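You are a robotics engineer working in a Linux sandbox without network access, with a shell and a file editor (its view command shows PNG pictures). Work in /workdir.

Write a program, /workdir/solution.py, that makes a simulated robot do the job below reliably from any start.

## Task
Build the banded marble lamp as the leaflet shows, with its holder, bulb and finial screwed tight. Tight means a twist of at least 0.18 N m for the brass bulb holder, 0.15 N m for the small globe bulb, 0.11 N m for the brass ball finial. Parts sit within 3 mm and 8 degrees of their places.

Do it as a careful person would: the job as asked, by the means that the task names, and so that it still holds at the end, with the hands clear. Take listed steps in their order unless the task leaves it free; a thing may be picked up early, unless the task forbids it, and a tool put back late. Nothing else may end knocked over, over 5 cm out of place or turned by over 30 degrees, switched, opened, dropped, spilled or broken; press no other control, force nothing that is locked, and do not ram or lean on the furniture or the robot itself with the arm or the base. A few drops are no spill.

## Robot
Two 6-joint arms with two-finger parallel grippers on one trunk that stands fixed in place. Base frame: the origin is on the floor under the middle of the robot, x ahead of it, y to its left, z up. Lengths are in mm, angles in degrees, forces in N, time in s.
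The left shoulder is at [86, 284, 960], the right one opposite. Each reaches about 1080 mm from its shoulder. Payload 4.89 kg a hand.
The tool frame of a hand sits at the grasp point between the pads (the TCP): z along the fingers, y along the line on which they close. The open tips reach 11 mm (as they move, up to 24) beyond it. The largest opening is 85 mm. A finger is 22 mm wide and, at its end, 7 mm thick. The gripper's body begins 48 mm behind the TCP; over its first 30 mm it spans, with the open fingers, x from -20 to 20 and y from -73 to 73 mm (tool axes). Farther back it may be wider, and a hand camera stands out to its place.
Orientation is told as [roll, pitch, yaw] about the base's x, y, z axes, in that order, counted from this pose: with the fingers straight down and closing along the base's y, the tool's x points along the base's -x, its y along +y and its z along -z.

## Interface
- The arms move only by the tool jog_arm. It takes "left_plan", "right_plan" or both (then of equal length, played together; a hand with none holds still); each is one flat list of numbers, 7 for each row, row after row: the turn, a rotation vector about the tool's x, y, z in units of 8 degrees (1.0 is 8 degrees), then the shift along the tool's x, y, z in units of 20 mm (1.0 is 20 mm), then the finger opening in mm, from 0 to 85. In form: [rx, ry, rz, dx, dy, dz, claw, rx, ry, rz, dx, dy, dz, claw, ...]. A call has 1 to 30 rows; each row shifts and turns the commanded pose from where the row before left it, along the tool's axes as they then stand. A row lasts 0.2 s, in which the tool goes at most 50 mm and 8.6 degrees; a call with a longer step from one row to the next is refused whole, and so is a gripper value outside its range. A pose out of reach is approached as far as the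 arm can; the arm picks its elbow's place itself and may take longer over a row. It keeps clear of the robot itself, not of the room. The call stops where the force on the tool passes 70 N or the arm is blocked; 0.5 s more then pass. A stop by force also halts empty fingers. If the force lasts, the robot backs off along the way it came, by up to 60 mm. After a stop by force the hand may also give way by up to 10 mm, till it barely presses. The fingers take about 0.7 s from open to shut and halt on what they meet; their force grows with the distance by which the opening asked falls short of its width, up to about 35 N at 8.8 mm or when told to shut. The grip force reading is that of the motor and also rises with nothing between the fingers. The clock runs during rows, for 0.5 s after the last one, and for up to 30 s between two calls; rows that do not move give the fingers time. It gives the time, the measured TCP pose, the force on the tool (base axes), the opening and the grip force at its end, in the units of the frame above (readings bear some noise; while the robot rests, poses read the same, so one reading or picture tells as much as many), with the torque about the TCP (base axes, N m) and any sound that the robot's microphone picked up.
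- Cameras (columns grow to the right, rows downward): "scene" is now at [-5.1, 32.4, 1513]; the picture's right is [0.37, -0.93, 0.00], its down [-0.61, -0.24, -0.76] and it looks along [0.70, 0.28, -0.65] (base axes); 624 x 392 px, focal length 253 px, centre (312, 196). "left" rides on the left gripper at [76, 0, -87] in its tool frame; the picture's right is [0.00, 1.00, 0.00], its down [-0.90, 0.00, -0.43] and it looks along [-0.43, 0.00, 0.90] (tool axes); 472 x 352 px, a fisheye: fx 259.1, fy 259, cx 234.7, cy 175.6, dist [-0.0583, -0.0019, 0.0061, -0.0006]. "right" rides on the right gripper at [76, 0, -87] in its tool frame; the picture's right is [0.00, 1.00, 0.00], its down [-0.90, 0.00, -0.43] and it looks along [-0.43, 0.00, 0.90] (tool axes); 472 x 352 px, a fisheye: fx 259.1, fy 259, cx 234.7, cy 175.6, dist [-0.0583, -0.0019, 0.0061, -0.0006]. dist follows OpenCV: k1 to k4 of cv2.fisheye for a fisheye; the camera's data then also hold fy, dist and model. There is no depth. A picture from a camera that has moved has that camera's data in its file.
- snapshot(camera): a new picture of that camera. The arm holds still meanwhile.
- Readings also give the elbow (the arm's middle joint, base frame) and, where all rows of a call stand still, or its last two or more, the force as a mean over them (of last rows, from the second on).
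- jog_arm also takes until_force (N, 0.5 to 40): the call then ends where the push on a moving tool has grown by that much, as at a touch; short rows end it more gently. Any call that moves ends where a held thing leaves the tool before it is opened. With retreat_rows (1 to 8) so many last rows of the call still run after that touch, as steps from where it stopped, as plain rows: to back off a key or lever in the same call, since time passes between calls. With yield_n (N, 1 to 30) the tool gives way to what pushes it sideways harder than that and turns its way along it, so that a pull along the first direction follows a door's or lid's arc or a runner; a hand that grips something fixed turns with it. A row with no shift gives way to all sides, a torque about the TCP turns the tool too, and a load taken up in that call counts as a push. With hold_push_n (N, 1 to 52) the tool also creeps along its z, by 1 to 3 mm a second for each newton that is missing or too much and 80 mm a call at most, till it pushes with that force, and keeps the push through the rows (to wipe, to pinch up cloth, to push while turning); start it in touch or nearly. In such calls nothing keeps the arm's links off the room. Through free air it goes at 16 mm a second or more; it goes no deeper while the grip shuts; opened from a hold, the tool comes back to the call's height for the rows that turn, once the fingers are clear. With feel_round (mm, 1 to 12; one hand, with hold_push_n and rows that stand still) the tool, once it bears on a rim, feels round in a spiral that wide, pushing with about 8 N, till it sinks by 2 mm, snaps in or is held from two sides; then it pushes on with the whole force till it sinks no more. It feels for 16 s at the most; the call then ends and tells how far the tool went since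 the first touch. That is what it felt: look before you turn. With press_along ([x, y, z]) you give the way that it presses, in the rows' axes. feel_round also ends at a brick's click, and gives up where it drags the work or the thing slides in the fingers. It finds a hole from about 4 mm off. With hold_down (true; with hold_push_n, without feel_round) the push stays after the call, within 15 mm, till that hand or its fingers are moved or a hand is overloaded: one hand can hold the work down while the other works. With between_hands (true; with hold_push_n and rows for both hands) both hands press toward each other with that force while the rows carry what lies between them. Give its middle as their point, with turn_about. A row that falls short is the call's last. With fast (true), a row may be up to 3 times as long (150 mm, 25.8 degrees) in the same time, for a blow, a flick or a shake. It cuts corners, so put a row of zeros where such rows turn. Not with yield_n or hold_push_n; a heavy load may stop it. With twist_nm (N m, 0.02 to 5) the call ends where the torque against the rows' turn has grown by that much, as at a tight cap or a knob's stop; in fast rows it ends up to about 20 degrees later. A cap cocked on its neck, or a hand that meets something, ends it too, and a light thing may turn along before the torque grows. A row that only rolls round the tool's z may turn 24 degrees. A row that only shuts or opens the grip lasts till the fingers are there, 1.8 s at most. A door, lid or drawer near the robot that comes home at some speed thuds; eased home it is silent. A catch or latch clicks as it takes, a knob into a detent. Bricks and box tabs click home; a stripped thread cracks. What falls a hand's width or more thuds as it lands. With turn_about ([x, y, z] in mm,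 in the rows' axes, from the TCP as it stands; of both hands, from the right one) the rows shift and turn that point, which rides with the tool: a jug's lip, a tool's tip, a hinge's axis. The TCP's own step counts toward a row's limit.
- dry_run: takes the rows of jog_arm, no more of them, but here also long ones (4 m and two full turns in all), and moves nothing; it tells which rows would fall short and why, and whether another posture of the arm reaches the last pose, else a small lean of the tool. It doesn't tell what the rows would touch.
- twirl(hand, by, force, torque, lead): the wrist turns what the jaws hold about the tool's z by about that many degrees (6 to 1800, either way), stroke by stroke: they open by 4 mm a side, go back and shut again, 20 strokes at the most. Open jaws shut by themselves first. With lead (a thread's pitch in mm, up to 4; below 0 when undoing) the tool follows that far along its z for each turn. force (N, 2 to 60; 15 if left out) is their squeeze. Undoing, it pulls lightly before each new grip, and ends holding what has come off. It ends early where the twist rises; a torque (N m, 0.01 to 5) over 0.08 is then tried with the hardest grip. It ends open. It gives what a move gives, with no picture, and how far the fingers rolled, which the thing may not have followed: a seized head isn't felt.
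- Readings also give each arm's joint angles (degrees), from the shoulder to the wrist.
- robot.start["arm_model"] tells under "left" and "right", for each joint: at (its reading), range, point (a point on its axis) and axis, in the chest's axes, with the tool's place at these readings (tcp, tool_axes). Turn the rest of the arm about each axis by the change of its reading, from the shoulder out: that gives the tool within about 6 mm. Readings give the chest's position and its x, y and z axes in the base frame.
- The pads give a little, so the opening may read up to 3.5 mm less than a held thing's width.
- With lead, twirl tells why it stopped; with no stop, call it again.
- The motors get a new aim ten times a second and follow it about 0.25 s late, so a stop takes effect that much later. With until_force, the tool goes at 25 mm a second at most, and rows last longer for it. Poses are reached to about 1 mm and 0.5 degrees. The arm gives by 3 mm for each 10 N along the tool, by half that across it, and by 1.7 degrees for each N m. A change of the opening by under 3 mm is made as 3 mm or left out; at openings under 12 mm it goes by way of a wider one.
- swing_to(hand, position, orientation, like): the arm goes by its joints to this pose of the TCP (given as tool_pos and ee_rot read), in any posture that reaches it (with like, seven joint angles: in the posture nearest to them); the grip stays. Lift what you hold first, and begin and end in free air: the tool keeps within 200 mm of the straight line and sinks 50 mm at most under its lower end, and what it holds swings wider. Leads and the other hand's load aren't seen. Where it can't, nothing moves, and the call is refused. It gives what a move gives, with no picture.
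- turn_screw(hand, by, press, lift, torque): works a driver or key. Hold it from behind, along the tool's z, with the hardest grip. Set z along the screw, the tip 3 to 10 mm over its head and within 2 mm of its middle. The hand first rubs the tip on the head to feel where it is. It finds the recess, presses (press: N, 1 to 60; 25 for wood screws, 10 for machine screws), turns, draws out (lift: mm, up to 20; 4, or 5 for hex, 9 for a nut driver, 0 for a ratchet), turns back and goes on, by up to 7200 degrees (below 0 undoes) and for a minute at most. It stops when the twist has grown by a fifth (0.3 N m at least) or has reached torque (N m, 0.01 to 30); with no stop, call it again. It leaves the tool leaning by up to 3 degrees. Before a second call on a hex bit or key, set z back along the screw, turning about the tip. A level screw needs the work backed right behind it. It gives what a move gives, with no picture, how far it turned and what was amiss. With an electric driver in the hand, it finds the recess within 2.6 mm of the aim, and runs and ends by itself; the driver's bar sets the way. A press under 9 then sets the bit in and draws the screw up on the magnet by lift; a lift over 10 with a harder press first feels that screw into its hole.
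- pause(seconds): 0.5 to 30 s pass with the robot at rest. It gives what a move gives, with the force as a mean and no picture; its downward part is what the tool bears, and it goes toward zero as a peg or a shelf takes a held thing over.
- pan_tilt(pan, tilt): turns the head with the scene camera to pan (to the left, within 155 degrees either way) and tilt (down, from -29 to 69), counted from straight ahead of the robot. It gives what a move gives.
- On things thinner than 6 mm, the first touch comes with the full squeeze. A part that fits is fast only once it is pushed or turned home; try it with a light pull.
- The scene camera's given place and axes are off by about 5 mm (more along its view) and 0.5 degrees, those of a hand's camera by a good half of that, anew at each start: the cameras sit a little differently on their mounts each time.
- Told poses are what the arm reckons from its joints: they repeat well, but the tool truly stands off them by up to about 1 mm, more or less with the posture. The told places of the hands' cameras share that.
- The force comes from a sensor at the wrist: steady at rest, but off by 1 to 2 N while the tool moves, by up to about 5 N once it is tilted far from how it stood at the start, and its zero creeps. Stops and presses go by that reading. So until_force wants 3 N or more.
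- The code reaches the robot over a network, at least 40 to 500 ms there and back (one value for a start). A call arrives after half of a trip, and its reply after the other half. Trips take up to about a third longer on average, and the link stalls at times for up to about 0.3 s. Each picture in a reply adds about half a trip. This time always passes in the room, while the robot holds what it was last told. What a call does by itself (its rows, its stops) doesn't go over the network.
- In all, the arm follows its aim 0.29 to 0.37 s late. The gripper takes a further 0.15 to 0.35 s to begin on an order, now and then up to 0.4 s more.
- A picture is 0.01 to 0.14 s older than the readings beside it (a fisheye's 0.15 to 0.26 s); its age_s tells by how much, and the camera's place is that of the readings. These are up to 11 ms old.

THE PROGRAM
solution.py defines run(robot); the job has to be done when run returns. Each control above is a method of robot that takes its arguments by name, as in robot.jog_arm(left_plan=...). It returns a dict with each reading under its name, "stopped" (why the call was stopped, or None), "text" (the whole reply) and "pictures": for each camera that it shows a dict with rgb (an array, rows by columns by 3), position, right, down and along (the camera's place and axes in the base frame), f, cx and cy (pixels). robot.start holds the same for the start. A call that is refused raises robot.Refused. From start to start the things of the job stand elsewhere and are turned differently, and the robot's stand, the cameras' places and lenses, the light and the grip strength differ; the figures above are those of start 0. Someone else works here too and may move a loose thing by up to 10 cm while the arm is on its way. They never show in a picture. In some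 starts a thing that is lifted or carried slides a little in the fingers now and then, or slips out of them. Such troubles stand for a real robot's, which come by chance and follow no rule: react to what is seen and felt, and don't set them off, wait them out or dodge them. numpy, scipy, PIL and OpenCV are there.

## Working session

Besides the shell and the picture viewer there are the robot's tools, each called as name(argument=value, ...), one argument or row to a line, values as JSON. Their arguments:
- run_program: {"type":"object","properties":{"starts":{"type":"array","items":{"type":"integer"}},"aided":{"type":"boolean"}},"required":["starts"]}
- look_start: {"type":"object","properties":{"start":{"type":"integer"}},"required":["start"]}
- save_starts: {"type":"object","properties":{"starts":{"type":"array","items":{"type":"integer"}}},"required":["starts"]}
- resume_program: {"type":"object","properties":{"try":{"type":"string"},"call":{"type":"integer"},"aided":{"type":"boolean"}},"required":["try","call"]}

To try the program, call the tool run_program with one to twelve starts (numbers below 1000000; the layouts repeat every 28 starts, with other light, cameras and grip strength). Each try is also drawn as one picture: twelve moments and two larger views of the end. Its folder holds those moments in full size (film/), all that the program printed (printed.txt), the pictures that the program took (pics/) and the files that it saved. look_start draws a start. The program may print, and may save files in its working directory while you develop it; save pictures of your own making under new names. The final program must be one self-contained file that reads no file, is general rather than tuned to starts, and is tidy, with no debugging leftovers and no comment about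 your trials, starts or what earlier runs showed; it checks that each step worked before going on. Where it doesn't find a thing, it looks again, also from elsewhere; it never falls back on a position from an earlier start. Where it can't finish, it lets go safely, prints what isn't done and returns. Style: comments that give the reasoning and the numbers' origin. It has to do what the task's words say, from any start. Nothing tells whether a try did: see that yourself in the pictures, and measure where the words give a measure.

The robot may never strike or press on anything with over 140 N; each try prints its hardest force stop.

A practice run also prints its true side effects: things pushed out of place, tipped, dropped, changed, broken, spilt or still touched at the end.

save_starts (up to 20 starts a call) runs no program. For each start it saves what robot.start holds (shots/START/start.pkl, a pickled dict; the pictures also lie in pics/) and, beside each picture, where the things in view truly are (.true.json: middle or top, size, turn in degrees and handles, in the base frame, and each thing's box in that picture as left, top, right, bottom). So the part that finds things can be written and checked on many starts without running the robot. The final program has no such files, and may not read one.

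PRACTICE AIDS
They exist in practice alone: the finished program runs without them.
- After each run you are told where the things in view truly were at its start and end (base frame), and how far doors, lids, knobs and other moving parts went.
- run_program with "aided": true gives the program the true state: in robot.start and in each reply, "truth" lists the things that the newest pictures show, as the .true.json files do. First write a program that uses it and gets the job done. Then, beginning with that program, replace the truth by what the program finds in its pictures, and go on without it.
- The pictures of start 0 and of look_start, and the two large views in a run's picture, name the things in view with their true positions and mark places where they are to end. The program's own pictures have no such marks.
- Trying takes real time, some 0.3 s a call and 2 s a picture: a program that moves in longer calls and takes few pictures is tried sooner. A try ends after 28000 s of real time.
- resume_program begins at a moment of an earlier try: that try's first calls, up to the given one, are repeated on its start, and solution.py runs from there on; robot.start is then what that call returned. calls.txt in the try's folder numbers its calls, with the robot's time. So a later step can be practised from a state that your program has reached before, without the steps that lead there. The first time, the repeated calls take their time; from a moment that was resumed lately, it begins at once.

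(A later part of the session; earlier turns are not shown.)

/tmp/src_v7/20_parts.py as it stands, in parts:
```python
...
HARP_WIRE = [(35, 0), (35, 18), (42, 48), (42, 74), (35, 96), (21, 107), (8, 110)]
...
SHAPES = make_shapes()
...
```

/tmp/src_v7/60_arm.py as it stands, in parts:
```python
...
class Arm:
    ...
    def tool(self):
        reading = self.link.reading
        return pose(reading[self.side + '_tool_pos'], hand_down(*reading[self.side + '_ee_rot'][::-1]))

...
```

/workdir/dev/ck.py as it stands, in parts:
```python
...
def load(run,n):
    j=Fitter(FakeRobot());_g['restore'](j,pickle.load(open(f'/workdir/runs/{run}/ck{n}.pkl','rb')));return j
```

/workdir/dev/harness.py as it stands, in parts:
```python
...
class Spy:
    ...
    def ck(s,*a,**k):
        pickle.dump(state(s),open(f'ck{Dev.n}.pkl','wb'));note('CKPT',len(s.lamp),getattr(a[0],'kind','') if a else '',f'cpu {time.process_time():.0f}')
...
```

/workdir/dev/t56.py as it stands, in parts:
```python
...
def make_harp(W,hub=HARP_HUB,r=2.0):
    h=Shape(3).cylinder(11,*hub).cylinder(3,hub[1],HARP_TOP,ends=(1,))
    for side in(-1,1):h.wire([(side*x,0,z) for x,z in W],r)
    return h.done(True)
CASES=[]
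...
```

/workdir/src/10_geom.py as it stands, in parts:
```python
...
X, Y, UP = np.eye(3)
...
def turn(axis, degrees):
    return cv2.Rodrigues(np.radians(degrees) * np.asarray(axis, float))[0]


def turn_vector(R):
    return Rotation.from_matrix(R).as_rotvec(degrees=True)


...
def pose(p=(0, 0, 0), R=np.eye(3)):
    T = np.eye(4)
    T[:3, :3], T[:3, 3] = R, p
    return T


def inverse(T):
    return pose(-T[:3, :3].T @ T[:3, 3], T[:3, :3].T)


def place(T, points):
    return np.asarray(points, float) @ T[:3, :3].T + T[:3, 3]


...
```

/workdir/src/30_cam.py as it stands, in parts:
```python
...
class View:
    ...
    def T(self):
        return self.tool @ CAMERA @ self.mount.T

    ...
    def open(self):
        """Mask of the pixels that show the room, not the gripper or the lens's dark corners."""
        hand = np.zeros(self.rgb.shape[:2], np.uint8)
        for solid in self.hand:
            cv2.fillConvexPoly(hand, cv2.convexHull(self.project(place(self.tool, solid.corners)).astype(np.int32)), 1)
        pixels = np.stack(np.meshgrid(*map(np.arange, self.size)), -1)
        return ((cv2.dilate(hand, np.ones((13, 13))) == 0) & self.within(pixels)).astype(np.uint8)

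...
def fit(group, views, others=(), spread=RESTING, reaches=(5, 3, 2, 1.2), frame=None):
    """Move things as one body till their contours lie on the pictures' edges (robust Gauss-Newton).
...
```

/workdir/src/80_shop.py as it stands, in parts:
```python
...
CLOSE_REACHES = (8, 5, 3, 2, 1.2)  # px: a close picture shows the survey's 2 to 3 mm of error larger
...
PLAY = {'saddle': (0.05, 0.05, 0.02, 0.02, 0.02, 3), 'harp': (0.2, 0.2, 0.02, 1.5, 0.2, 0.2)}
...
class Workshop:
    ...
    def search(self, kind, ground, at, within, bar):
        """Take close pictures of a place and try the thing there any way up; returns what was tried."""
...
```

```bash
cd /workdir; cat src/70_plan*
```

```text
# ======================================================================================
# Choosing grips, and regrips where one grip cannot both pick a part up and fit it
# ======================================================================================

FIXED = ('leaflet', 'peg board', 'stand')  # these are to stay where they are
LEAN = 90 / 7  # grips are tried in steps of this about the line on which the fingers close
HOVER = 55.0  # height of the last look over a grip: the fingertips then clear all small parts


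class Thread:
    """needed is the task's twist. More is asked, but well under what makes the fingers slip or the foot spin."""

    def __init__(self, pitch, needed, asked):
        self.pitch, self.needed, self.asked = pitch, needed, asked


class Step:
    """One picture of the leaflet. Heights are those of the part's underside over the foot's.

    seat: where it ends; meets: where it first touches its partner; rests: where it lies on its
    thread, unscrewed; clears: from where on it can move sideways. leans: the usable grips, best
    first. aside: how far it is held back so that the camera sees the partner past it. taps: where
    rubbing would drag the partner along, the hole is searched for by taps this far round the aim.
    """

    def __init__(self, kind, seat, meets, leans, yaws, aside=0.0, clears=None, rests=None, thread=None, taps=None):
        self.kind, self.seat, self.meets, self.leans, self.yaws, self.aside = kind, seat, meets, leans, yaws, aside
        self.rests, self.thread, self.taps = seat if rests is None else rests, thread, taps
        # The heights from which the robot looks: when it arrives, and last before the part meets its partner.
        self.halts = [height + 18 for height in (clears, meets) if height]
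        self.turns = thread and 360 * (self.rests - seat) / thread.pitch
        self.on_rod = seat < SHOULDER and meets == ROD_TOP
        # A part is home once it is nearer its rest than the last ledge that could hold it up. Far down
        # the square rod nothing can, and a part that seems higher has only slid in the fingers.
        self.home = self.rests + (min(20.0, (SHOULDER - seat) / 3) if self.on_rod else min(5.0, (meets - self.rests) / 2))

    def goals(self, base):
        return [base @ pose(self.seat * UP, turn(UP, yaw)) for yaw in self.yaws]

    def stand_off(self, seated, height):
        """The tool's pose for a look before fitting, from its pose with the part seated."""
        # Leaning by over 45 degrees, the hand has its camera behind the part, which then hides more of what lies ahead.
        aside = self.aside * (1.8 if angle(seated[:3, 2], -UP) > 45 else 1)
        return shifted(seated, (height - self.seat) * UP - aside * unit(seated[:3, 0] * [1, 1, 0]))


SQUARE, ROUND = range(0, 360, 90), range(0, 360, 30)
# On the rod the hand leans by 39 degrees or more: the rod then passes the palm, and the camera
# looks straight down on the part. For the lowest block it leans more, to keep the camera off the rod.
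STEPS = [
    Step('short block', 26, ROD_TOP, (3, 4), SQUARE, 50),
    Step('band', 58, ROD_TOP, (3, 4), SQUARE, 42),
    Step('thin block', 64, ROD_TOP, (3, 4), SQUARE, 42),
    Step('band', 76, ROD_TOP, (3, 4), SQUARE, 42),
    Step('thin block', 82, ROD_TOP, (3, 4), SQUARE, 42),
    Step('band', 94, ROD_TOP, (3, 4, 2), SQUARE, 42),
    Step('tall block', 100, ROD_TOP, (3, 4, 2), SQUARE, 55),
    Step('saddle', 144, ROD_TOP, (0, 1, 2, -1), SQUARE, 50, taps=1.0),
    Step('holder', 150, ROD_TOP, (0,), ROUND, 25, rests=157.5, thread=Thread(1.5, 0.18, 0.27)),
    # The bulb's twist passes through the holder, so that it draws that up once more.
    Step('bulb', 168, 190, (0,), ROUND, 25, rests=178.5, thread=Thread(3.0, 0.15, 0.33)),
    Step('harp', 150, 168, (0, 1, -1), (0, 180), clears=249),
    Step('shade', 166, 181, (0, 1, -1, 2), range(30, 390, 60), clears=280, taps=2.0),
    Step('finial', 268.5, 280, (0,), ROUND, 25, rests=275, thread=Thread(1.0, 0.11, 0.19), taps=2.0),
]

HARP = STEPS[-3]

# The bulb and the harp do not stand by themselves; the stand holds them upright, at these places on it.
# In its spare cup the bulb waits while the hand changes to a grip from above.
STOWING = {
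    'bulb': (Step('bulb', STAND_SEAT, 30, (-3, 4, 3, -4, 5, -2, 2), ROUND), CUP_X),
    'harp': (Step('harp', STAND_SEAT, 30, (3, 4, -3, -4), (0, 180)), SOCKET_X),
}

# Where each part is pinched: the height on its axis, and its width there.
PINCH = {'foot': (125, 12), 'short block': (26, 48), 'band': (3, 43), 'thin block': (6, 40), 'tall block': (33, 52),
         'saddle': (3, 32), 'holder': (30, 30), 'bulb': (GLOBE, 45), 'finial': (KNOB, 27), 'harp': (110, 21), 'shade': (99, 4)}
SLEEVES = np.array([(x, 0, SLEEVE_TOP - 6) for x in (-SLEEVE_X, SLEEVE_X)])


def pinches(kind, up):
    """Where a part is held for fitting: points, closing directions and widths. All is in the part's frame."""
    centre, width = PINCH[kind][0] * UP, PINCH[kind][1]
    if kind == 'shade':  # by its wall, clear of the spokes
        return [(centre + SHADE_RADIUS * heading(a), heading(a), width) for a in range(0, 360, 20) if a % 120]
    if kind == 'harp':  # off square, so that the camera sees both legs; lying, by its stud
        return [(centre, heading(a), width) for a in (65, 115)] if abs(up[2]) > 0.8 else [((HARP_TOP - 2) * UP, X, 6)]
    if kind in ('holder', 'bulb', 'finial'):
        if abs(up[2]) > 0.8:
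            return [(centre, heading(a), width) for a in range(0, 180, 30)]
        return [(20 * UP if kind == 'holder' else centre, unit(cross(up, UP)), width)]
    if kind == 'saddle':  # by its plate, or by a sleeve in such a way that its weight cannot swing it
        return [(centre, Y, width)] + [(sleeve, X, 12) for sleeve in SLEEVES if up[2] > 0.6]
    return [(centre, direction, width) for direction in (X, Y)]


def spare_pinches(kind, up):
    """More places, good only for fetching a part from where it is hard to get at."""
    shape, lying = SHAPES[kind], abs(up[2]) < 0.6
    if kind == 'saddle' and lying:  # by the faces of its plate
        return [(np.array([0, 10 * np.sign(up[1]), SADDLE_PLATE / 2]), UP, SADDLE_PLATE)]
    if kind == 'saddle' and up[2] > 0:
        return [(sleeve, Y, 12) for sleeve in SLEEVES]
    if kind == 'shade':  # less deep, so that the hand can lean farther
        return [(centre + 9 * UP, direction, width) for centre, direction, width in pinches(kind, up)]
    if lying and kind not in ('foot', 'harp'):  # from end to end
        along = unit(UP - up[2] * up)
        low, high = np.sort(shape.corners @ along)[[0, -1]]
        return [(shape.middle + ((low + high) / 2 - shape.middle @ along) * along, along, high - low)]
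    return []


def opening_for(width):
    """7 mm to spare on each side; under 12 mm the fingers would go by way of a wider opening."""
    return min(85.0, max(width + 14, 24))


class Grip:
    def __init__(self, G, lean, width, shut=None):
        self.G, self.width = G, width  # G: the tool's pose in the part's frame
        self.lean = lean  # in steps from the part's axis; None for a grip that serves no fitting
        self.shut = shut or self  # the grip that results, where shutting the fingers tips the part
        self.opening = opening_for(width) + 12 * bool(shut)


def on_peg(thing):
    return thing.kind == 'band' and abs(thing.T[2, 3] - TABLE - PEG_SEAT) < 3


def grips(thing):
    up = tuple(thing.T[2, :3].round(3))
    found = grips_for(thing.kind, up, on_peg(thing))
    if on_peg(thing):  # the deep grips that a peg allows cannot lay a band on the bench for the other hand
        return found + [Grip(grip.G, None, grip.width) for grip in grips_for(thing.kind, up, False)]
    if thing.kind == 'shade' and up[2] > 0.9:
        return found + [tipping(grip, tilt) for grip in found if grip.lean == 0 for tilt in (20, 30, 40)]
    return found


def tipping(grip, tilt):
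    """Leaning across the shade's near wall, the hand reaches 80 mm farther; the light shade follows the pads."""
    pinch = place(grip.G, (fingertip(grip.width) - 10) * UP)
    return Grip(turned(grip.G, turn(unit(cross(UP, pinch)), tilt), pinch), None, grip.width, grip)


@functools.lru_cache(64)
def grips_for(kind, up, raised):
    """Grips from above the bench, each as deep as the part's underside allows."""
    shape, up, found = SHAPES[kind], unit(up), []
    # A plate that leans on something is gripped above its own underside, whatever is beneath it.
    normal = np.sign(up[2]) * UP if abs(up[2]) > 0.75 else up
    across = np.arange(0, 45, 0.5)
    for spare, (centre, line_of_closing, width) in ([(False, pinch) for pinch in pinches(kind, up)]
                                                    + [(True, pinch) for pinch in spare_pinches(kind, up)]):
        # The pads stay above the bench, and above whatever of the part would be in their way when it stands.
        floors = [(normal, (shape.corners @ normal).min() + 1.5), (UP, 1.5)]
        if raised:  # there is room below
            floors = [(UP, -3.0)] * 2
        elif kind == 'harp' and width < 10:
            floors[1] = UP, HARP_HUB[1] + 1.5
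        elif kind == 'saddle' and width == 12:
            floors[1] = UP, SADDLE_PLATE + 2
        tip = fingertip(width)
        pad = np.array([(x, 0, tip - z) for x in (-PAD_HALF, 0, PAD_HALF) for z in (0, 8, 18, PAD_LENGTH)])
        for axis, lean in itertools.product((line_of_closing, -line_of_closing), range(-13, 15)):
            down = unit(axis * (axis @ up) - up) if abs(axis[2]) > 0.5 else -UP
            R = turn(axis, lean * LEAN) @ np.column_stack([cross(axis, down), axis, down])
            if abs(axis @ up) > 0.6 or R[:, 2] @ up > -0.42:
                continue
            G = pose(centre - (tip - 10) * R[:, 2], R)
            for direction, floor in floors[:2 if R[2, 2] < -0.42 else 1]:
                G = shifted(G, max(0, floor - (place(G, pad) @ direction).min()) * direction)
            widest = width
            if kind in ('short block', 'tall block') and not spare:  # tapered: the widest place under the pad counts
                inside = shape.distance((place(G, pad)[:, None] + across[:, None] * axis).reshape(-1, 3)) < 0
                widest = 2 * across[inside.reshape(len(pad), -1).any(0)].max(initial=0)
            found.append(Grip(G, None if spare else lean, widest))
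    return found


def hover_over(T):
    """Above a gripping pose, along the pads."""
    return shifted(T, HOVER * unit(UP - T[2, 1] * T[:3, 1]))


def but(things, *left_out):
    return [thing for thing in things if thing not in left_out]


def can_grip(side, thing, grip, others, margin=2.5):
    """Whether the open hand gets to a part and away again, there where the part lies."""
    T = thing.T @ grip.G
    if joints(side, hover_over(T)) is None or not free(side, T, grip.opening, others + [thing], 0.5):
        return False
    if grip.shut is not grip and load_gap(Thing(thing.kind, T @ inverse(grip.shut.G)), others) < margin:
        return False
    # What a part rests on is as well known as the part itself, and needs no margin.
    near = [other for other in others
            if overlap(thing, other) < (-12 if (thing.kind, other.kind) == ('band', 'peg board') else -2)]
    return all(free(side, pose_, grip.opening, near, margin) for pose_ in [T] + between(T, hover_over(T), 28))


def in_line(thing, other, within):
    return np.linalg.norm((thing.T - other.T)[:2, 3]) < within


def lifts_off(thing, others):
    """Whether nothing lies on the part. What it is threaded onto does not count."""
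    others = [other for other in others
              if other.kind not in FIXED and not (in_line(thing, other, 5) and other.T[2, 3] < thing.T[2, 3])]
    return all(overlap(Thing(thing.kind, shifted(thing.T, lift * UP)), other) < 2.5 for other in others for lift in (6, 12, 20))


class Planner:
    """Plans for one part among the other things. A plan is a list of (side, grip, where it is put)."""

    def __init__(self, others, bench, step=None, base=None, away=(), shunned=(), later=None, reserve=0):
        self.others, self.bench, self.step, self.base = others, bench, step, base
        self.later = others if later is None else later  # the other things by the time that the part is fitted
        self.shunned = shunned  # poses of the tool at which something went wrong
        self.reserve = reserve  # degrees that every joint keeps in hand, beyond the usual slack
        # Points, and how far from them things had better be put down.
        self.away = list(away) + [(T[:3, 3], 60) for T in shunned]
        self.fittings, self.last_spots = {}, None

    def qualms(self, T):
        """A cost for trying again what has gone wrong at this pose or just over it."""
        return 4 * sum(np.allclose(T[:3, 3], S[:3, 3], atol=HOVER + 10) and askew(T, S) < 10 for S in self.shunned)

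    def picks(self, thing, leans=None):
        """Reachable grips with their cost, cheapest first; clearance is checked when they are drawn."""
        options = []
        for grip in grips(thing):
            for side in SIDES if leans is None or grip.lean in leans else ():
                T = thing.T @ grip.G
                q = joints(side, T)
                if q is not None and joints(side, hover_over(T), -self.reserve / 3) is not None:
                    # With the camera under the hand, or the hand very flat, there is little to see by.
                    awkward = int(T[2, 0] < -0.1) + int(T[2, 2] > -0.6)
                    makeshift = 1.5 * (grip.lean is None) + askew(grip.G, grip.shut.G) / 10
                    shallow = 2 * (thing.kind == 'saddle' and grip.width > 12)  # the pads get only 4 mm of its plate
                    options.append((strain(q) + awkward + makeshift + shallow + self.qualms(T), side, grip))
        return sorted(options, key=lambda option: option[0])

    def fitting(self, side, grip):
        """The best of the part's equivalent goals for this grip, with its cost."""
        key = side, grip.G.round(1).tobytes()
        if key not in self.fittings:
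            step, options = self.step, []
            for goal in step.goals(self.base):
                T = goal @ grip.G
                poses = [T, backed(T), shifted(T, (step.halts[0] - step.seat) * UP), step.stand_off(T, step.halts[0])]
                angles = [joints(side, pose_, -self.reserve) for pose_ in poses]
                if all(q is not None for q in angles):
                    # Twirling needs room for the roll to go either way.
                    roll = abs(angles[0][5]) / 60 if step.yaws is ROUND else 0
                    options.append((max(map(strain, angles)) + roll + self.qualms(poses[-1]), goal, poses))
            self.fittings[key] = next(((cost, goal) for cost, goal, poses in sorted(options, key=lambda o: o[0])
                                       if all(free(side, T, grip.opening, self.later, 0.5) for T in poses)), None)
        return self.fittings[key]

    def direct(self, thing):
        best = np.inf, None
        for cost, side, grip in self.picks(thing, self.step.leans):
            cost += 0.7 * self.step.leans.index(grip.lean)
            if cost < best[0] and can_grip(side, thing, grip, self.later) and self.fitting(side, grip):
                more, goal = self.fitting(side, grip)
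                best = min(best, (cost + more, [(side, grip, goal)]), key=lambda option: option[0])
        return best[1]

    def spots(self, thing):
        """Open places on the bench, those within easy reach of both arms first."""
        room = room_map(self.bench, self.others + self.later)
        cells = np.argwhere(room[::4, ::4] > min(thing.shape.radius, SHADE_RADIUS) + 18) * 4
        places = np.column_stack([GRID_LOW + CELL * cells, np.zeros(len(cells))])
        reach = np.sort([np.linalg.norm((places - shoulder(side))[:, :2], axis=1) for side in SIDES], axis=0)
        worth = np.minimum(room[tuple(cells.T)], 120) - np.maximum(reach[0] - 800, 0) - 0.25 * np.maximum(reach[1] - 840, 0)
        for point, distance in self.away:
            worth -= 3 * np.maximum(distance - np.linalg.norm((places - point)[:, :2], axis=1), 0)
        found = []
        while len(found) < 16 and worth.max(initial=-np.inf) > -300:
            found.append(places[worth.argmax()])
            worth[np.linalg.norm(places - found[-1], axis=1) < 70] = -np.inf
        return found

    def usable_picks(self, thing):
        usable = [(cost, side, grip) for cost, side, grip in self.picks(thing) if can_grip(side, thing, grip, self.others)]
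        return [(cost, side, grip) for cost, side, grip in usable if grip.shut is grip] or usable  # tipping comes last

    def placings(self, kind, picks, ups, spots):
        """For each spot, a way to put the part there by one of the picks, with one of the given sides up."""
        for up in ups:
            rest, options = Rest(kind, up, 360).T, []
            for cost, side, grip in picks:
                tool = rest @ grip.shut.G
                if abs(tool[2, 1]) < 0.3 and tool[2, 2] < -0.42 and bench_gap(tool, grip.opening) > 0.5:
                    options.append((cost + 2 * (1 + tool[2, 2]) + (tool[2, 0] < -0.1), side, grip))
            options.sort(key=lambda option: option[0])
            options = [option for side in SIDES for option in [option for option in options if option[1] == side][:4]]
            options.sort(key=lambda option: option[0])
            for spot in spots:
                for off, (_, side, grip) in itertools.product((0, 45, -45, 90, -90, 135, -135, 180), options):
                    yaw = bearing(spot - shoulder(side)) + off + 20 - bearing(cross(UP, (rest @ grip.shut.G)[:3, 1]))
                    there = Thing(kind, shifted(turned(rest, turn(UP, yaw), np.zeros(3)), spot))
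                    T = there.T @ grip.shut.G
                    if (joints(side, backed(T)) is not None and not self.qualms(T)
                            and can_grip(side, there, grip.shut, self.others, 8)):
                        yield side, grip, there
                        break

    def pushes(self, thing):
        """Ways to push a part to where it can be gripped: the side, and the shut hand's first and last pose."""
        edge, ends = room_map(self.bench, []), []
        squeeze = min(load_gap(thing, self.others), 0) - 1.5  # it may touch, or seem to cut into, what it lies against
        for way in map(heading, range(0, 360, 15)):
            for far in range(15, 125, 15):
                there = Thing(thing.kind, shifted(thing.T, far * way))
                gap, from_edge = load_gap(there, self.others), edge[cell_on_grid(there.middle)]
                if gap < squeeze or from_edge < min(thing.shape.radius + 10, edge[cell_on_grid(thing.middle)] + far / 3):
                    break
                if far > 15 and gap > 10 and any(can_grip(side, there, grip, self.others, 6)
                                                 for _, side, grip in self.picks(there)):
                    ends.append((far, way))
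                    break
        lowest = max(thing.clearance, 0) + 2.5
        hands = [turn(heading(toward), lean) @ hand_down(yaw)
                 for lean in (0, 25, 50) for toward in range(0, 360 if lean else 1, 45) for yaw in range(0, 360, 45)]
        # A push beside the middle turns the part, but may be all that there is room for.
        for aside, (far, way) in itertools.product((0, 8, -8), sorted(ends, key=lambda end: end[0])):
            for R, side in itertools.product(hands, SIDES):
                T = pose(thing.middle + aside * cross(UP, way) - fingertip(0) * R[:, 2], R)
                T = shifted(T, (lowest - bench_gap(T, 0)) * UP)
                behind = between(T, shifted(T, -110 * way), 5) if joints(side, T) is not None else ()
                for first in itertools.islice((T for T in behind if hand_gap(T, 0, [thing]) > 5), 1):
                    last = shifted(first, (far + 6) * way)
                    if (not self.qualms(first)
                            and all(free(side, T, 0, self.others, 2) for T in [first] + between(first, last, 25))
                            and all(free(side, backed(T), 0, self.others, 6) for T in (first, last))):
                        yield side, first, last

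    def plan(self, thing, regrips):
        if not regrips:
            return self.direct(thing)
        picks = self.usable_picks(thing)
        if picks and self.last_spots is None:
            # The last regrip is worth trying only where the upright part can then be had for fitting.
            self.last_spots = list(itertools.islice((spot for spot in self.spots(thing) if thing.kind in STOWING
                                                     or self.direct(Thing(thing.kind, pose(spot + TABLE * UP)))), 6))
        if picks and self.last_spots:
            ups, spots = (ways_up(thing), self.spots(thing)[:6]) if regrips > 1 else (ways_up(thing)[:1], self.last_spots)
            for side, grip, there in self.placings(thing.kind, picks, ups, spots):
                rest = self.plan(there, regrips - 1)
                if rest:
                    return [(side, grip, there.T)] + rest
        return None


def ways_up(thing):
    """The sides of a part that can be up when it is put down: upright first, then on the way to that."""
    upright = [] if thing.kind in STOWING else [UP]
    if thing.kind not in ON_ITS_SIDE:
        return upright
    sides = {'saddle': (0, 180), 'harp': (90, 270)}.get(thing.kind, SQUARE)
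    yaws = [bearing(thing.T[2, :3])] if thing.kind in ROUND_PARTS else sides
    return upright + [tipped(ON_ITS_SIDE[thing.kind], heading(yaw)) for yaw in yaws]


def room_map(bench, things):
    """For each cell, the distance to the nearest thing or to the bench's edge."""
    bare = bench.copy()
    for thing in things:
        cv2.fillConvexPoly(bare, footprint(thing), 0)
    return CELL * cv2.distanceTransform(bare, cv2.DIST_L2, 5)
```

```bash
cd /workdir; for f in t54 t56 t58; do echo "== $f"; cat dev/$f.py; done; cat dev/lk.py dev/lg.sh dev/x_one.py dev/ed.py; ls /tmp/*.pkl
```

```text
== t54
from lk import *
np.set_printoptions(precision=2)
D=pickle.load(open('/tmp/harps.pkl','rb'))
res=[]
for d in D:
    S=d['source'];mid=place(S,110*UP)
    lev=turned(S,align(S[:3,0],S[:3,0]*[1,1,0]),mid)
    H=inverse(d['tool'])@lev
    # pads align the hub
    z=H[:3,2];H=turned(H,align(z,z*[1,0,1]),place(H,110*UP));H=shifted(H,-place(H,110*UP)[1]*Y)
    row=[]
    for L in d['looks'][:2]:
        v=view_of(L);TH=[t for t in things_of(L) if t.kind!='harp']
        t=Thing('harp',v.tool@H);fr=v.tool@pose((fingertip(21)-10)*UP)
        sc=[]
        for a in np.arange(-6,6.1,1):
            tr=Thing('harp',turned(t.T,turn(fr[:3,1],a),fr[:3,3]))
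            sc.append(fit([tr],[v],TH,(3,.4,3,.3,.02,1.5),CLOSE_REACHES,fr))
        t0=t.T;fit([t],[v],TH,(3,.4,3,1.5,1.5,1.5),CLOSE_REACHES,fr)
        rv=turn_vector(t.T[:3,:3]@t0[:3,:3].T)@fr[:3,:3];tip=(t.T[:3,3]-t0[:3,3])@fr[:3,:3]
        row.append((np.array(sc),rv,tip))
    used=d['looks'][2]['arms'][d['looks'][0]['side']][3]
    print(d['run'][:3],d['run'][-2:],'lean',round(angle(H[:3,2],-UP)),(row[1][0]*100).astype(int),row[0][1].round(1),row[1][1].round(1),'tip',row[1][2].round(1),'used',(used-H)[:3,3].round(1))
    res.append(row[1][0])
print(np.mean(res,0))
== t56
from t55 import *
np.set_printoptions(precision=2)
def make_harp(W,hub=HARP_HUB,r=2.0):
    h=Shape(3).cylinder(11,*hub).cylinder(3,hub[1],HARP_TOP,ends=(1,))
    for side in(-1,1):h.wire([(side*x,0,z) for x,z in W],r)
    return h.done(True)
CASES=[]
for r,d in D.items():
    if r=='031_start76':continue
    L=d['looks'][2];v=view_of(L);TH=things_of(L);lamp=[TH[i] for i in L['lamp']]
    if lamp[-1].kind!='harp':continue
    CASES.append((r,v,TH,lamp))
if __name__=='__main__':
  R=[]
  for r,v,TH,lamp in CASES:
    fit(lamp[:-1],[v],TH,RESTING,CLOSE_REACHES)
    h=lamp[-1];T0=h.T=lamp[-4].T@pose(6*UP,turn(UP,0 if h.T[:3,0]@lamp[-4].T[:3,0]>0 else 180))
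    if T0[:3,0]@v.tool[:3,0]<0:T0=h.T=T0@pose(R=turn(UP,180))
    fit([h],[v],TH,PLAY['harp'],CLOSE_REACHES,h.T)
    s=fit([h],[v],TH,(3,3,3,1.5,1.5,1.5),CLOSE_REACHES,h.T@pose(110*UP))
    e=inverse(T0)@h.T;R.append(np.r_[e[:3,3],place(e,110*UP)-110*UP,turn_vector(e[:3,:3]),s])
  R=np.array(R);print('tip hub rot sup');print(np.median(R,0));print(R.std(0))
== t58
from lk import *
S=pickle.load(open('/tmp/harpside.pkl','rb'));k=7;acc=0;wt=0
a=-55+(np.arange(110*k)+.5)/k;b=135-(np.arange(140*k)+.5)/k
for _,r,L in S[:30]:
    v=view_of(L);TH=things_of(L);h=[t for t in TH if t.kind=='harp'][0]
    s=fit([h],[v],TH,(3,3,1,1.5,.3,1.5),CLOSE_REACHES,h.T)
    P=place(h.T,a[None,:,None]*X+b[:,None,None]*UP);u=v.project(P).astype(np.float32)
    w=v.within(u)*cv2.remap(v.open,u,None,cv2.INTER_NEAREST);im=cv2.remap(v.rgb,u,None,cv2.INTER_CUBIC).astype(float)
    y=(im[...,0]-im[...,2])/(im[...,0]+im[...,2]+20)
    acc=acc+w*y;wt=wt+w
m=(acc+acc[:,::-1])/(wt+wt[:,::-1]+1e-6);m=np.clip((m-np.percentile(m,5))/(np.percentile(m,99.5)-np.percentile(m,5)),0,1)
im=cv2.cvtColor((m*255).astype(np.uint8),cv2.COLOR_GRAY2RGB)
cv2.polylines(im,[np.array([((x+55)*k,(135-z)*k) for x,z in HARP_WIRE]).astype(np.int32)],False,(255,0,0))
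for z in range(0,135,10):cv2.line(im,(0,(135-z)*k),(15,(135-z)*k),(255,255,0));cv2.putText(im,str(z),(17,(135-z)*k+4),0,.4,(255,255,0))
grid([im],1)
for z in range(6,100,6):
    row=m[(135-z)*k,55*k+20*k:];row=np.maximum(row-np.median(row)-.1,0);print(z,round(20+((np.arange(len(row))+.5)/k*row).sum()/row.sum(),1),round(np.interp(z,*np.array(HARP_WIRE).T[::-1]),1),end=' | ')
"""lk.py run n1 n2 ... [-k zoom] [-b kind:radius] [-raw]: overlays of logged looks"""
from dv import *
def looks_of(run):
    f=open(glob.glob(f'/workdir/runs/{run}*/looks.pkl')[0] if '_' not in run else f'/workdir/runs/{run}/looks.pkl','rb');o=[]
    while True:
        try:o.append(pickle.load(f))
        except EOFError:return o
def view_of(L):
    m=Mount();m.correct(L['arms'][L['side']][0])
    return View(dict(L['cam'],rgb=cv2.imdecode(L['jpg'],1)),L['side'],L['tool'],L['opening'],m)
def things_of(L): return [Thing(d['kind'],d['T'],d['level']) for d in L['things']]
if __name__=='__main__':
    a=sys.argv[1:];k=1;box=None;raw='-raw' in a;a=[x for x in a if x!='-raw'];cols=None
    if '-k' in a:i=a.index('-k');k=float(a[i+1]);del a[i:i+2]
    if '-c' in a:i=a.index('-c');cols=int(a[i+1]);del a[i:i+2]
    if '-b' in a:i=a.index('-b');box=a[i+1].split(':');del a[i:i+2]
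    ims=[]
    for x in a:
        if '_' in x: LL={L['n']:L for L in looks_of(x)};r=x;continue
        L=LL[int(x)];v=view_of(L);TH=things_of(L);b=None
        if box:
            c=place(v.tool,[0,0,15]) if box[0]=='tcp' else min([t.middle for t in TH if t.kind.startswith(box[0])],key=lambda p:np.linalg.norm(p-v.tool[:3,3]))
            b=(c,float(box[1]))
        ims.append(label(overlay(v,[] if raw else TH,k,b),f'{r[-7:]} {x}'))
    grid(ims,cols or max(1,min(len(ims),int(1900/ims[0].shape[1]))))
#!/bin/bash
# lg.sh run from to : log lines between call numbers
awk -v a=${2:-0} -v b=${3:-99999} '{n=substr($1,2)+0} n>=a && n<=b' /workdir/runs/$1/log.txt | sed 's/array(//g; s/np.float64//g; s/, /,/g; s/stopped in row/STOP/; s/the force on the tool changed by as much.*asked/touch/; s/the force on the tool changed by .*/touch/' | cut -c1-${4:-230}
def MAIN(j):
    for _ in range(MOVES):
        try: j.next_move()
        except Trouble as t: print(t); j.clear_hands(); j.survey()
MOVES=1
def sub(f,a,b,n=1):
    f=[x for x in __import__('glob').glob('/workdir/src/*') if f in x][0]
    s=open(f).read();assert s.count(a)>=1,(f,a);assert n==0 or s.count(a)==n,(f,a,s.count(a));open(f,'w').write(s.replace(a,b))
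def cut(f,a,b,new):
    """replace from the start of a up to the start of b (None: end of file)"""
    f=[x for x in __import__('glob').glob('/workdir/src/*') if f in x][0]
    s=open(f).read();assert s.count(a)==1,(f,a,s.count(a));i=s.index(a);k=len(s) if b is None else s.index(b,i+1);open(f,'w').write(s[:i]+new+s[k:])
/tmp/harps.pkl
/tmp/harpside.pkl
/tmp/rec0.pkl
/tmp/rec6.pkl
/tmp/stuck31.pkl
/tmp/stuck37.pkl
/tmp/stuck39.pkl
/tmp/w0.pkl
/tmp/w1.pkl
/tmp/w10.pkl
/tmp/w11.pkl
/tmp/w2.pkl
/tmp/w3.pkl
/tmp/w4.pkl
/tmp/w5.pkl
/tmp/w6.pkl
/tmp/w7.pkl
/tmp/w8.pkl
/tmp/w9.pkl
```

```bash
cd /workdir/dev; cat t55.py dv.py; cat > t59.py <<'E'
from t56 import *
import lk
W0=HARP_WIRE
cands={'old':W0,'new':[(34.7,0),(34.7,20),(41.7,45),(42.4,74),(34.2,96.5),(19,107),(8,109)]}
for name,W in cands.items():
  for hub in [(103,115)]:
    sh=make_harp(W,hub);SHAPES['harp']=sh
    R=[]
    for r,v,TH,lamp in CASES:
        h=lamp[-1];h.shape=sh
        T0=h.T=lamp[-4].T@pose(6*UP,turn(UP,0 if h.T[:3,0]@lamp[-4].T[:3,0]>0 else 180))
        if T0[:3,0]@v.tool[:3,0]<0:T0=h.T=T0@pose(R=turn(UP,180))
        fit([h],[v],TH,PLAY['harp'],CLOSE_REACHES,h.T)
        s=fit([h],[v],TH,(3,3,3,1.5,1.5,1.5),CLOSE_REACHES,h.T@pose(110*UP))
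        e=inverse(T0)@h.T;R.append(np.r_[e[:3,3],place(e,110*UP)-110*UP,turn_vector(e[:3,:3]),s])
    R=np.array(R);print(name,hub,len(R));print(np.median(R,0));print(R.std(0))
E
time python3 t59.py
```

```text
from lk import *
D={d['run']:d for d in pickle.load(open('/tmp/harps.pkl','rb'))}
def mech(d):
    S=d['source'];mid=place(S,110*UP)
    lev=turned(S,align(S[:3,0],S[:3,0]*[1,1,0]),mid)
    H=inverse(d['tool'])@lev
    z=H[:3,2];H=turned(H,align(z,z*[1,0,1]),place(H,110*UP));return shifted(H,-place(H,110*UP)[1]*Y)
if __name__=='__main__':
  ims=[]
  for r in sys.argv[1:]:
    d=D[r];H=mech(d);L=d['looks'][1];v=view_of(L);TH=[t for t in things_of(L) if t.kind!='harp']
    t=Thing('harp',v.tool@H);fr=v.tool@pose((fingertip(21)-10)*UP)
    fit([t],[v],TH,(3,.4,3,1.5,.02,1.5),CLOSE_REACHES,fr)
    ims.append(label(overlay(v,[t],5,(place(t.T,[0,0,65]),72),others=[t]),r))
  grid(ims,3)
"""dev helpers: load src modules, load logs"""
import glob,pickle,json,time,sys
exec(''.join(open(f).read() for f in sorted(glob.glob('/workdir/src/*.py'))))
from vlib import grid,label,face,plane
np.set_printoptions(precision=2,suppress=True,linewidth=200)
KIND={'marble lamp foot':'foot','short marble block':'short block','brass band':'band','thin marble block':'thin block','tall marble block':'tall block','harp saddle':'saddle','brass lamp harp':'harp','small lampshade':'shade','brass bulb holder':'holder','small globe bulb':'bulb','brass ball finial':'finial','oak parts stand':'stand','oak peg board':'peg board'}
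def truth(s):
    T={}
    for c in ('scene','left','right'):
        for t in json.load(open(f'/workdir/shots/{s%28}/pics/000_{c}.true.json'))['things']: T[(t['name'],tuple(t['centre']))]=t
    return [dict(t,kind=KIND[t['name']]) for t in T.values() if t['name'] in KIND]
def mounts(): return {'left':Mount(),'right':Mount()}
def survey_views(s,M,run='007'):
    return [View(p,h,pose(*T),w,M[h]) for h,T,w,p in pickle.load(open(f'/workdir/runs/{run}_start{s}/log.pkl','rb'))]
def overlay(v,things,k=3,box=None,hand=False,others=None):
    im=cv2.resize(v.rgb,None,fx=k,fy=k,interpolation=cv2.INTER_CUBIC)
    for t in things:
        P,_=v.contour(t,things if others is None else others)
        for u in v.project(P): cv2.circle(im,tuple(((u+.5)*k-.5).round().astype(int).tolist()),1 if k>3 else 0,(255,0,0),-1)
    if hand:
        for s in v.hand:
            c=s.corners; P=np.vstack([line(a,b,4,True) for a,b in itertools.combinations(c,2)])
            cv2.polylines(im,[cv2.convexHull((v.project(place(v.tool,P))*k).astype(np.int32))],True,(0,255,255))
    if box is not None:
        u=v.project(np.array(box[0],float))*k;r=int(box[1]*k)
        im=cv2.getRectSubPix(im,(2*r,2*r),(float(round(u[0]))+.5,float(round(u[1]))+.5))
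    return im
def lying_thing(kind,c,az,tilt,level=True):
    R=turn(UP,az)@turn(Y,tilt);return Thing(kind,pose(np.array(c)-R@SHAPES[kind].middle,R),level)
def true_things(s,kinds=('foot','short block','tall block','thin block','band','shade','peg board','stand')):
    out=[]
    for t in truth(s):
        if t['kind'] in kinds:
            R=turn(UP,t['yaw']);out.append(Thing(t['kind'],pose([*t['centre'][:2],t['foot_top_z'][0]],R)))
    return out
def close_views(M):
    return [(n,t,View(p,h,pose(*T),85,M[h])) for n,h,t,p,T in pickle.load(open('/workdir/runs/005_start0/log.pkl','rb'))[6:]]
def gauge(v,o,u,w,x0,x1,z0,z1,k,step=10):
    a=x0+(np.arange(int((x1-x0)*k))+.5)/k;b=z1-(np.arange(int((z1-z0)*k))+.5)/k
    m=v.project(o+a[None,:,None]*u+b[:,None,None]*w).astype(np.float32)
    im=cv2.remap(v.rgb,m[...,0],m[...,1],cv2.INTER_CUBIC);g=im.copy()
    for x in range(-200,200,step): cv2.line(g,(int((x-x0)*k),0),(int((x-x0)*k),2000),(255,0,255) if x%50==0 else (0,0,255))
    for z in range(-200,200,step): cv2.line(g,(0,int((z1-z)*k)),(2000,int((z1-z)*k)),(255,0,255) if z%50==0 else (0,0,255));cv2.putText(im,str(z),(0,int((z1-z)*k)),0,.4,(255,255,255))
    return cv2.addWeighted(im,.8,g,.2,0)
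def world(s):
    E,TT=pickle.load(open(f'/tmp/w{s}.pkl','rb'));M=mounts()
    for h in M: M[h].correct(E[h])
    return M,survey_views(s,M),[Thing(*a) for a in TT]
old (103, 115) 43
[-0.93 -0.01 -0.68 -0.53  1.1  -0.73 -0.58  0.32 -0.18  0.76]
[0.91 0.5  1.69 0.69 1.75 1.7  0.88 0.51 0.56 0.03]
new (103, 115) 43
[-0.98 -0.02 -1.13 -0.6   1.18 -1.18 -0.58  0.35 -0.19  0.75]
[0.93 0.5  1.64 0.65 1.72 1.65 0.88 0.42 0.57 0.03]
real	0m10.712s
user	0m10.335s
sys	0m0.564s
```

```bash
cd /workdir; ls runs/031_start95 | grep -v '^ck' | head -20; tail -c 1500 runs/031_start95/printed.txt; ls runs/031_start95/film | tail -5; cat dev/sum.py; dev/lg.sh 031_start95 0 99999 200 | tail -42
```

```text
calls.txt
film
film.png
log.txt
looks.pkl
pics
printed.txt
solution.py
the bulb has been moved; looking again
the bulb is not seen where it was; looking again
the lamp is built, and holder, bulb and finial are tight
lamp 14 1593s cpu 78
07_737s.png
08_960s.png
09_1161s.png
10_1391s.png
11_1593s.png
"""sum.py NNN : one-screen summary of a batch"""
import sys,glob,re
for d in sorted(glob.glob(f'/workdir/runs/{sys.argv[1]}_start*'),key=lambda d:int(d.split('start')[-1])):
    L=open(d+'/log.txt').read().split('\n');s=int(d.split('start')[-1])
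    ck=[l for l in L if 'CKPT' in l]
    tw=[];cur=0
    for l in L:
        m=re.search(r"fingers rolled': (-?[\d.]+)",l)
        if 'MATE' in l and cur: tw.append(cur);cur=0
        if m: cur+=int(float(m.group(1)))
    if cur: tw.append(cur)
    print(f'== {s} (L{s%28})',ck[-1] if ck else '','twirls',tw,'FR',[l.split('FEELROUND ')[1] for l in L if 'FEELROUND' in l])
    for l in L:
        if 'TROUBLE' in l or 'REFUSED' in l or 'Error' in l or ('SURVEY' in l and 'missing []' not in l) or 'heard' in l and 'twirl' not in l: print('   ',(l.split('] [(')[0] if 'SURVEY' in l else l.split(']')[0]+'] heard '+l.split("'heard'")[1][:40] if 'heard' in l else l)[:130])
[442 1359s]     look
[442 1359s]   held moved [-0.1  0.1  0.1] [-0.2 -0.2 -0.2] sup 0.83 0.86 
[442 1359s]   confirm foot 12 moved [-0.3  0.6 -0. ] [-0.   0.  -0.2] sup 0.67  
[443 1362s]     jog_a r 2  [732.8,152.7,1053.6] [-2.6,25.4,-112.5] F [-1.0,-0.7,-1.0] T [0.12,-0.07,-0.08] w 5.3  
[444 1363s]     jog_a r 2  [733.3,153.9,1044.7] [-3.0,25.8,-112.1] F [-0.7,-0.9,-0.9] T [0.14,-0.04,-0.05] w 5.3  
[445 1365s]     jog_a r 2  [733.6,152.8,1040.3] [-3.0,25.8,-112.2] F [-0.6,-0.9,-1.1] T [0.15,-0.02,-0.05] w 5.3  
[446 1367s]     jog_a r 6 {'until_force': 5.0} [733.5,152.7,1017.7] [-2.2,26.0,-111.8] F [-0.7,-1.2,-0.5] T [0.18,-0.09,-0.07] w 5.6 STOP 6 (right hand): touch
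[446 1367s]   reached 163.2 of 166
[447 1369s]     jog_a r 3  [733.7,152.7,1017.8] [-2.7,25.7,-112.0] F [-1.0,-0.8,-0.5] T [0.13,-0.14,-0.09] w 24.1  
[448 1371s]     jog_a r 6  [726.9,130.0,1067.5] [-2.7,25.7,-112.0] F [-1.3,-0.8,-0.8] T [0.17,-0.18,-0.11] w 24.1  
[449 1371s]     look
[449 1371s]   confirm foot 13 moved [-0.2  0.3 -0. ] [-0.  -0.   0.1] sup 0.64  
[449 1371s] CKPT 13  cpu 75
[449 1371s] PICK finial left lean 0 w 27 [ 699.4 -210.2  759.9]
[450 1379s]     jog_a r 25  [499.3,-499.3,1100.6] [0.1,0.1,-0.1] F [0.4,-0.6,0.0] T [0.09,0.08,0.01] w 24.1  
[451 1386s]     jog_a l 30  [699.7,-209.4,869.4] [-0.1,0.1,-15.6] F [0.6,-1.5,1.2] T [0.23,0.08,0.02] w 41.7  
[452 1388s]     jog_a l 4  [699.8,-210.0,835.1] [-0.1,0.1,-15.6] F [-0.3,-1.5,0.3] T [0.23,-0.04,0.0] w 41.7  
[453 1388s]     look
[453 1388s]   confirm finial 1 moved [ 0.  -0.1  0. ] [ 0.   0.  -1.6] sup 0.68  
[454 1391s]     jog_a l 8 {'until_force': 5.0} [699.6,-209.8,798.9] [0.1,0.0,-17.8] F [-0.1,-1.7,0.4] T [0.26,-0.03,0.01] w 41.7  
[455 1393s]     jog_a l 4 {'until_force': 5.0} [699.6,-209.7,781.4] [0.1,0.0,-17.3] F [0.0,-1.6,0.7] T [0.24,0.0,0.01] w 41.7  
[456 1395s]     jog_a l 3  [699.6,-209.7,781.5] [0.1,0.0,-17.3] F [-0.4,-1.4,1.1] T [0.22,-0.06,0.01] w 26.0  
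[457 1397s]     jog_a l 5 {'until_force': 9} [699.4,-209.9,803.0] [0.1,0.0,-17.3] F [0.2,-1.4,-0.6] T [0.23,0.05,-0.02] w 26.0  
[458 1399s]     jog_a l 4  [699.7,-210.0,835.8] [0.1,-0.1,-17.3] F [0.4,-1.9,-0.7] T [0.3,0.06,0.0] w 26.0  
[458 1399s] MATE finial
[459 1406s]     jog_a l 28  [827.6,132.8,1078.3] [-0.1,0.0,-0.9] F [-0.2,-2.2,-0.4] T [0.34,-0.04,0.0] w 26.0  
[460 1406s]     look
[460 1406s]   held moved [0.1 0.1 0.5] [ 0.  0. -0.] sup 0.78 0.82 
[460 1406s]   confirm foot 13 moved [ 0.1 -0.2  0. ] [-0.  -0.  -0.1] sup 0.69  
[461 1409s]     jog_a l 3  [803.3,133.0,1078.8] [-0.2,0.0,-0.9] F [0.2,-1.6,-0.3] T [0.27,0.0,-0.01] w 26.0  
[462 1410s]     jog_a l 2  [802.2,132.7,1069.0] [-0.2,0.0,-0.9] F [0.1,-1.5,-0.2] T [0.25,0.0,0.02] w 26.0  
[463 1411s]     jog_a l 2  [803.3,132.9,1064.9] [0.4,0.2,-1.4] F [0.0,-1.9,0.2] T [0.3,0.0,0.01] w 26.0  
[464 1413s]     jog_a l 4 {'until_force': 5.0} [802.9,132.1,1055.7] [0.3,0.2,-1.4] F [0.1,-2.0,0.4] T [0.15,0.0,0.01] w 26.0 STOP 4 (left hand): touch
[464 1413s]   reached 274.8 of 275
[465 1482s]     twirl l 0 {'hand': 'left','by': 1800,'force': 15,'torque': 0.19,'lead': 1.0} [802.5,131.4,1054.1] [0.8,0.1,-161.2] F [0.0,-1.7,0.4] T [0.28,0.0,0.0] w 38.4  {'fingers rolled': 1060.0,'
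[466 1548s]     twirl l 0 {'hand': 'left','by': 1800,'force': 15,'torque': 0.19,'lead': 1.0} [802.7,133.1,1054.6] [0.4,0.1,-161.1] F [-0.1,-1.8,0.8] T [0.27,0.01,-0.01] w 38.9  {'fingers rolled': 900.
[467 1585s]     twirl l 0 {'hand': 'left','by': 920,'force': 15,'torque': 0.19,'lead': 1.0} [803.0,133.3,1054.3] [-0.9,-0.5,-22.7] F [-0.5,-2.1,0.9] T [0.33,-0.07,0.0] w 38.9 the twist at the wrist ro
[468 1587s]     jog_a l 6  [802.8,134.1,1109.5] [-0.9,-0.5,-22.7] F [-0.2,-2.1,0.5] T [0.33,-0.01,-0.01] w 38.9  
[469 1587s]     look
[469 1587s]   confirm foot 14 moved [ 0.3 -0.6  0. ] [-0.   0.   0.2] sup 0.69  
[469 1587s] CKPT 14  cpu 78
[470 1593s]     jog_a l 19  [500.8,501.2,1100.3] [0.1,0.2,-0.3] F [-0.7,-2.1,0.6] T [0.34,-0.1,-0.01] w 38.9  
```

```bash
cd /workdir/dev; cat > t60.py <<'E'
from lk import *
import re
np.set_printoptions(precision=1)
for d in sorted(glob.glob('/workdir/runs/03[01]_start*'))+sorted(glob.glob('/workdir/runs/02[67]_start*')):
    cks=sorted(glob.glob(d+'/ck*.pkl'),key=lambda f:int(re.search(r'ck(\d+)',f.split('/')[-1]).group(1)))
    row={}
    for f in cks[-12:]:
        S=pickle.load(open(f,'rb'));n=len(S['lamp'])
        if n>=12:
            TT=[S['things'][i] for i in S['lamp']];h=TT[11]['T'];ft=TT[0]['T'];sd=TT[8]['T']
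            e=(place(h,138*UP)-ft[:3,3])@sd[:3,:3];row[n]=e[:2]
    print(d[-11:],*[f'{n}:{v}' for n,v in row.items()])
E
python3 t60.py
```

```text
030_start76
030_start77
030_start78 12:[-0.2 -0.1] 13:[-0.9  0.5] 14:[-0.7  1.1]
030_start79 12:[ 0.1 -0.4] 13:[ 0.2 -1.4] 14:[-0.6 -0.6]
030_start80 12:[ 0.6 -0.2] 13:[ 0.9 -0.6] 14:[1.  2.2]
030_start81 12:[-0.3 -0.9] 13:[-0.3  0.9] 14:[-0.4  1. ]
030_start82 12:[0.3 0.8] 13:[0.1 1.4] 14:[-0.   1.7]
030_start83 12:[-0.3 -1.6] 13:[-0.6 -1.7] 14:[-0.5 -0.2]
030_start84 12:[0.3 0.3] 13:[0.1 0.2] 14:[ 0.  -0.5]
030_start85 12:[-0.4 -0.9] 13:[-1.4 -1.4] 14:[-1.1 -2.4]
030_start86 12:[0.1 2.2] 13:[0.3 3. ] 14:[-0.4  2.6]
030_start87 12:[-0.3  0.8] 13:[0.4 0.3] 14:[-0.5  1.4]
031_start76 12:[ 0.1 -2.9]
031_start77 12:[ 0.1 -0.8] 13:[-0.4 -0.2] 14:[ 0.1 -0.3]
031_start88 12:[-0.9  1.4] 13:[-1.3  2.1] 14:[-0.7  1.4]
031_start89 12:[-0.1  0.4] 13:[0.6 1. ] 14:[0.1 0.7]
031_start90 12:[-0.4  0.4] 13:[-0.3  0.3] 14:[ 0.1 -0.2]
031_start91 12:[-1.   0.7] 13:[-0.3  1.8] 14:[-0.3  2. ]
031_start92 12:[-0.2 -0.1] 13:[-0.3 -0.3] 14:[-0.2  1.2]
031_start93 12:[-0.3  0.8] 13:[-0.5  0.5] 14:[-0.3  0.5]
031_start94 12:[-0.6  1.9] 13:[-1.   3.8] 14:[-0.9  2.6]
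031_start95 12:[-0.7 -1.1] 13:[-0.4 -1.5] 14:[-0.2 -1.6]
031_start96 12:[-0.1  0.9] 13:[-0.1  1.6] 14:[-0.3  2.5]
031_start97 12:[ 0.6 -0.8] 13:[ 0.6 -1.9] 14:[ 0.5 -1.4]
026_start52 12:[ 0.7 -0.1] 13:[ 0.6 -0.1] 14:[0.5 0.6]
026_start53 12:[ 0.4 -2.3] 13:[ 0.3 -3.1] 14:[ 0.7 -1.8]
026_start54 12:[ 0.2 -1. ] 13:[ 0.3 -2.2] 14:[-0.5 -0.5]
026_start55 12:[ 0.4 -0.9] 13:[ 0.5 -3.1] 14:[ 0.3 -2.2]
026_start56 12:[-0.4  0.4] 13:[-0.7 -0.2] 14:[-0.9 -0.7]
026_start57 12:[-0.   0.3] 13:[-0.3  1.2] 14:[-0.2 -0.4]
026_start58 12:[-0.2 -1.9] 13:[-0.9 -2.4] 14:[-0.1 -1.8]
026_start59 12:[-0.2 -0.1] 13:[-0.3 -0.4] 14:[-0.5 -0.1]
026_start60 12:[-0.3  0.1] 13:[ 0.1 -1. ] 14:[-0.3 -0.3]
026_start61 12:[ 0.5 -0.6] 13:[ 0.9 -1.7] 14:[ 0.5 -0.8]
026_start62 12:[-0.5  2.1] 13:[-0.5  2.4] 14:[-0.5  2.9]
026_start63 12:[-0.2 -0.6] 13:[-0.2 -1.1] 14:[ 0.4 -0.2]
027_start64 12:[-0.2 -0.2] 13:[-0.3 -0.3] 14:[-0.3  0.1]
027_start65 12:[ 0.2 -1.9] 13:[ 0.2 -2.1] 14:[ 0.1 -0.7]
027_start66 12:[0.4 1.4]
027_start67 12:[-0.5 -2.4] 13:[-0.6 -3.2] 14:[-0.3 -1. ]
027_start68
027_start69 12:[-0.5 -0.5] 13:[-0.7 -1.3] 14:[-0.9 -0.3]
027_start70 12:[-0.3 -0.8] 13:[-0.2 -1.7] 14:[ 0.1 -0.8]
027_start71 12:[-0.3 -0.6] 13:[-0.7 -1.8] 14:[-0.4 -1.5]
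027_start72 12:[-0.2 -0.9] 13:[-0.5 -1.2] 14:[-0.7 -1.3]
027_start73
027_start74 12:[ 0.5 -1.2] 13:[ 0.9 -1.6] 14:[ 0.6 -1.4]
027_start75 12:[-0.6 -2.2] 13:[-0.9 -3.5] 14:[-0.9 -2.9]
```

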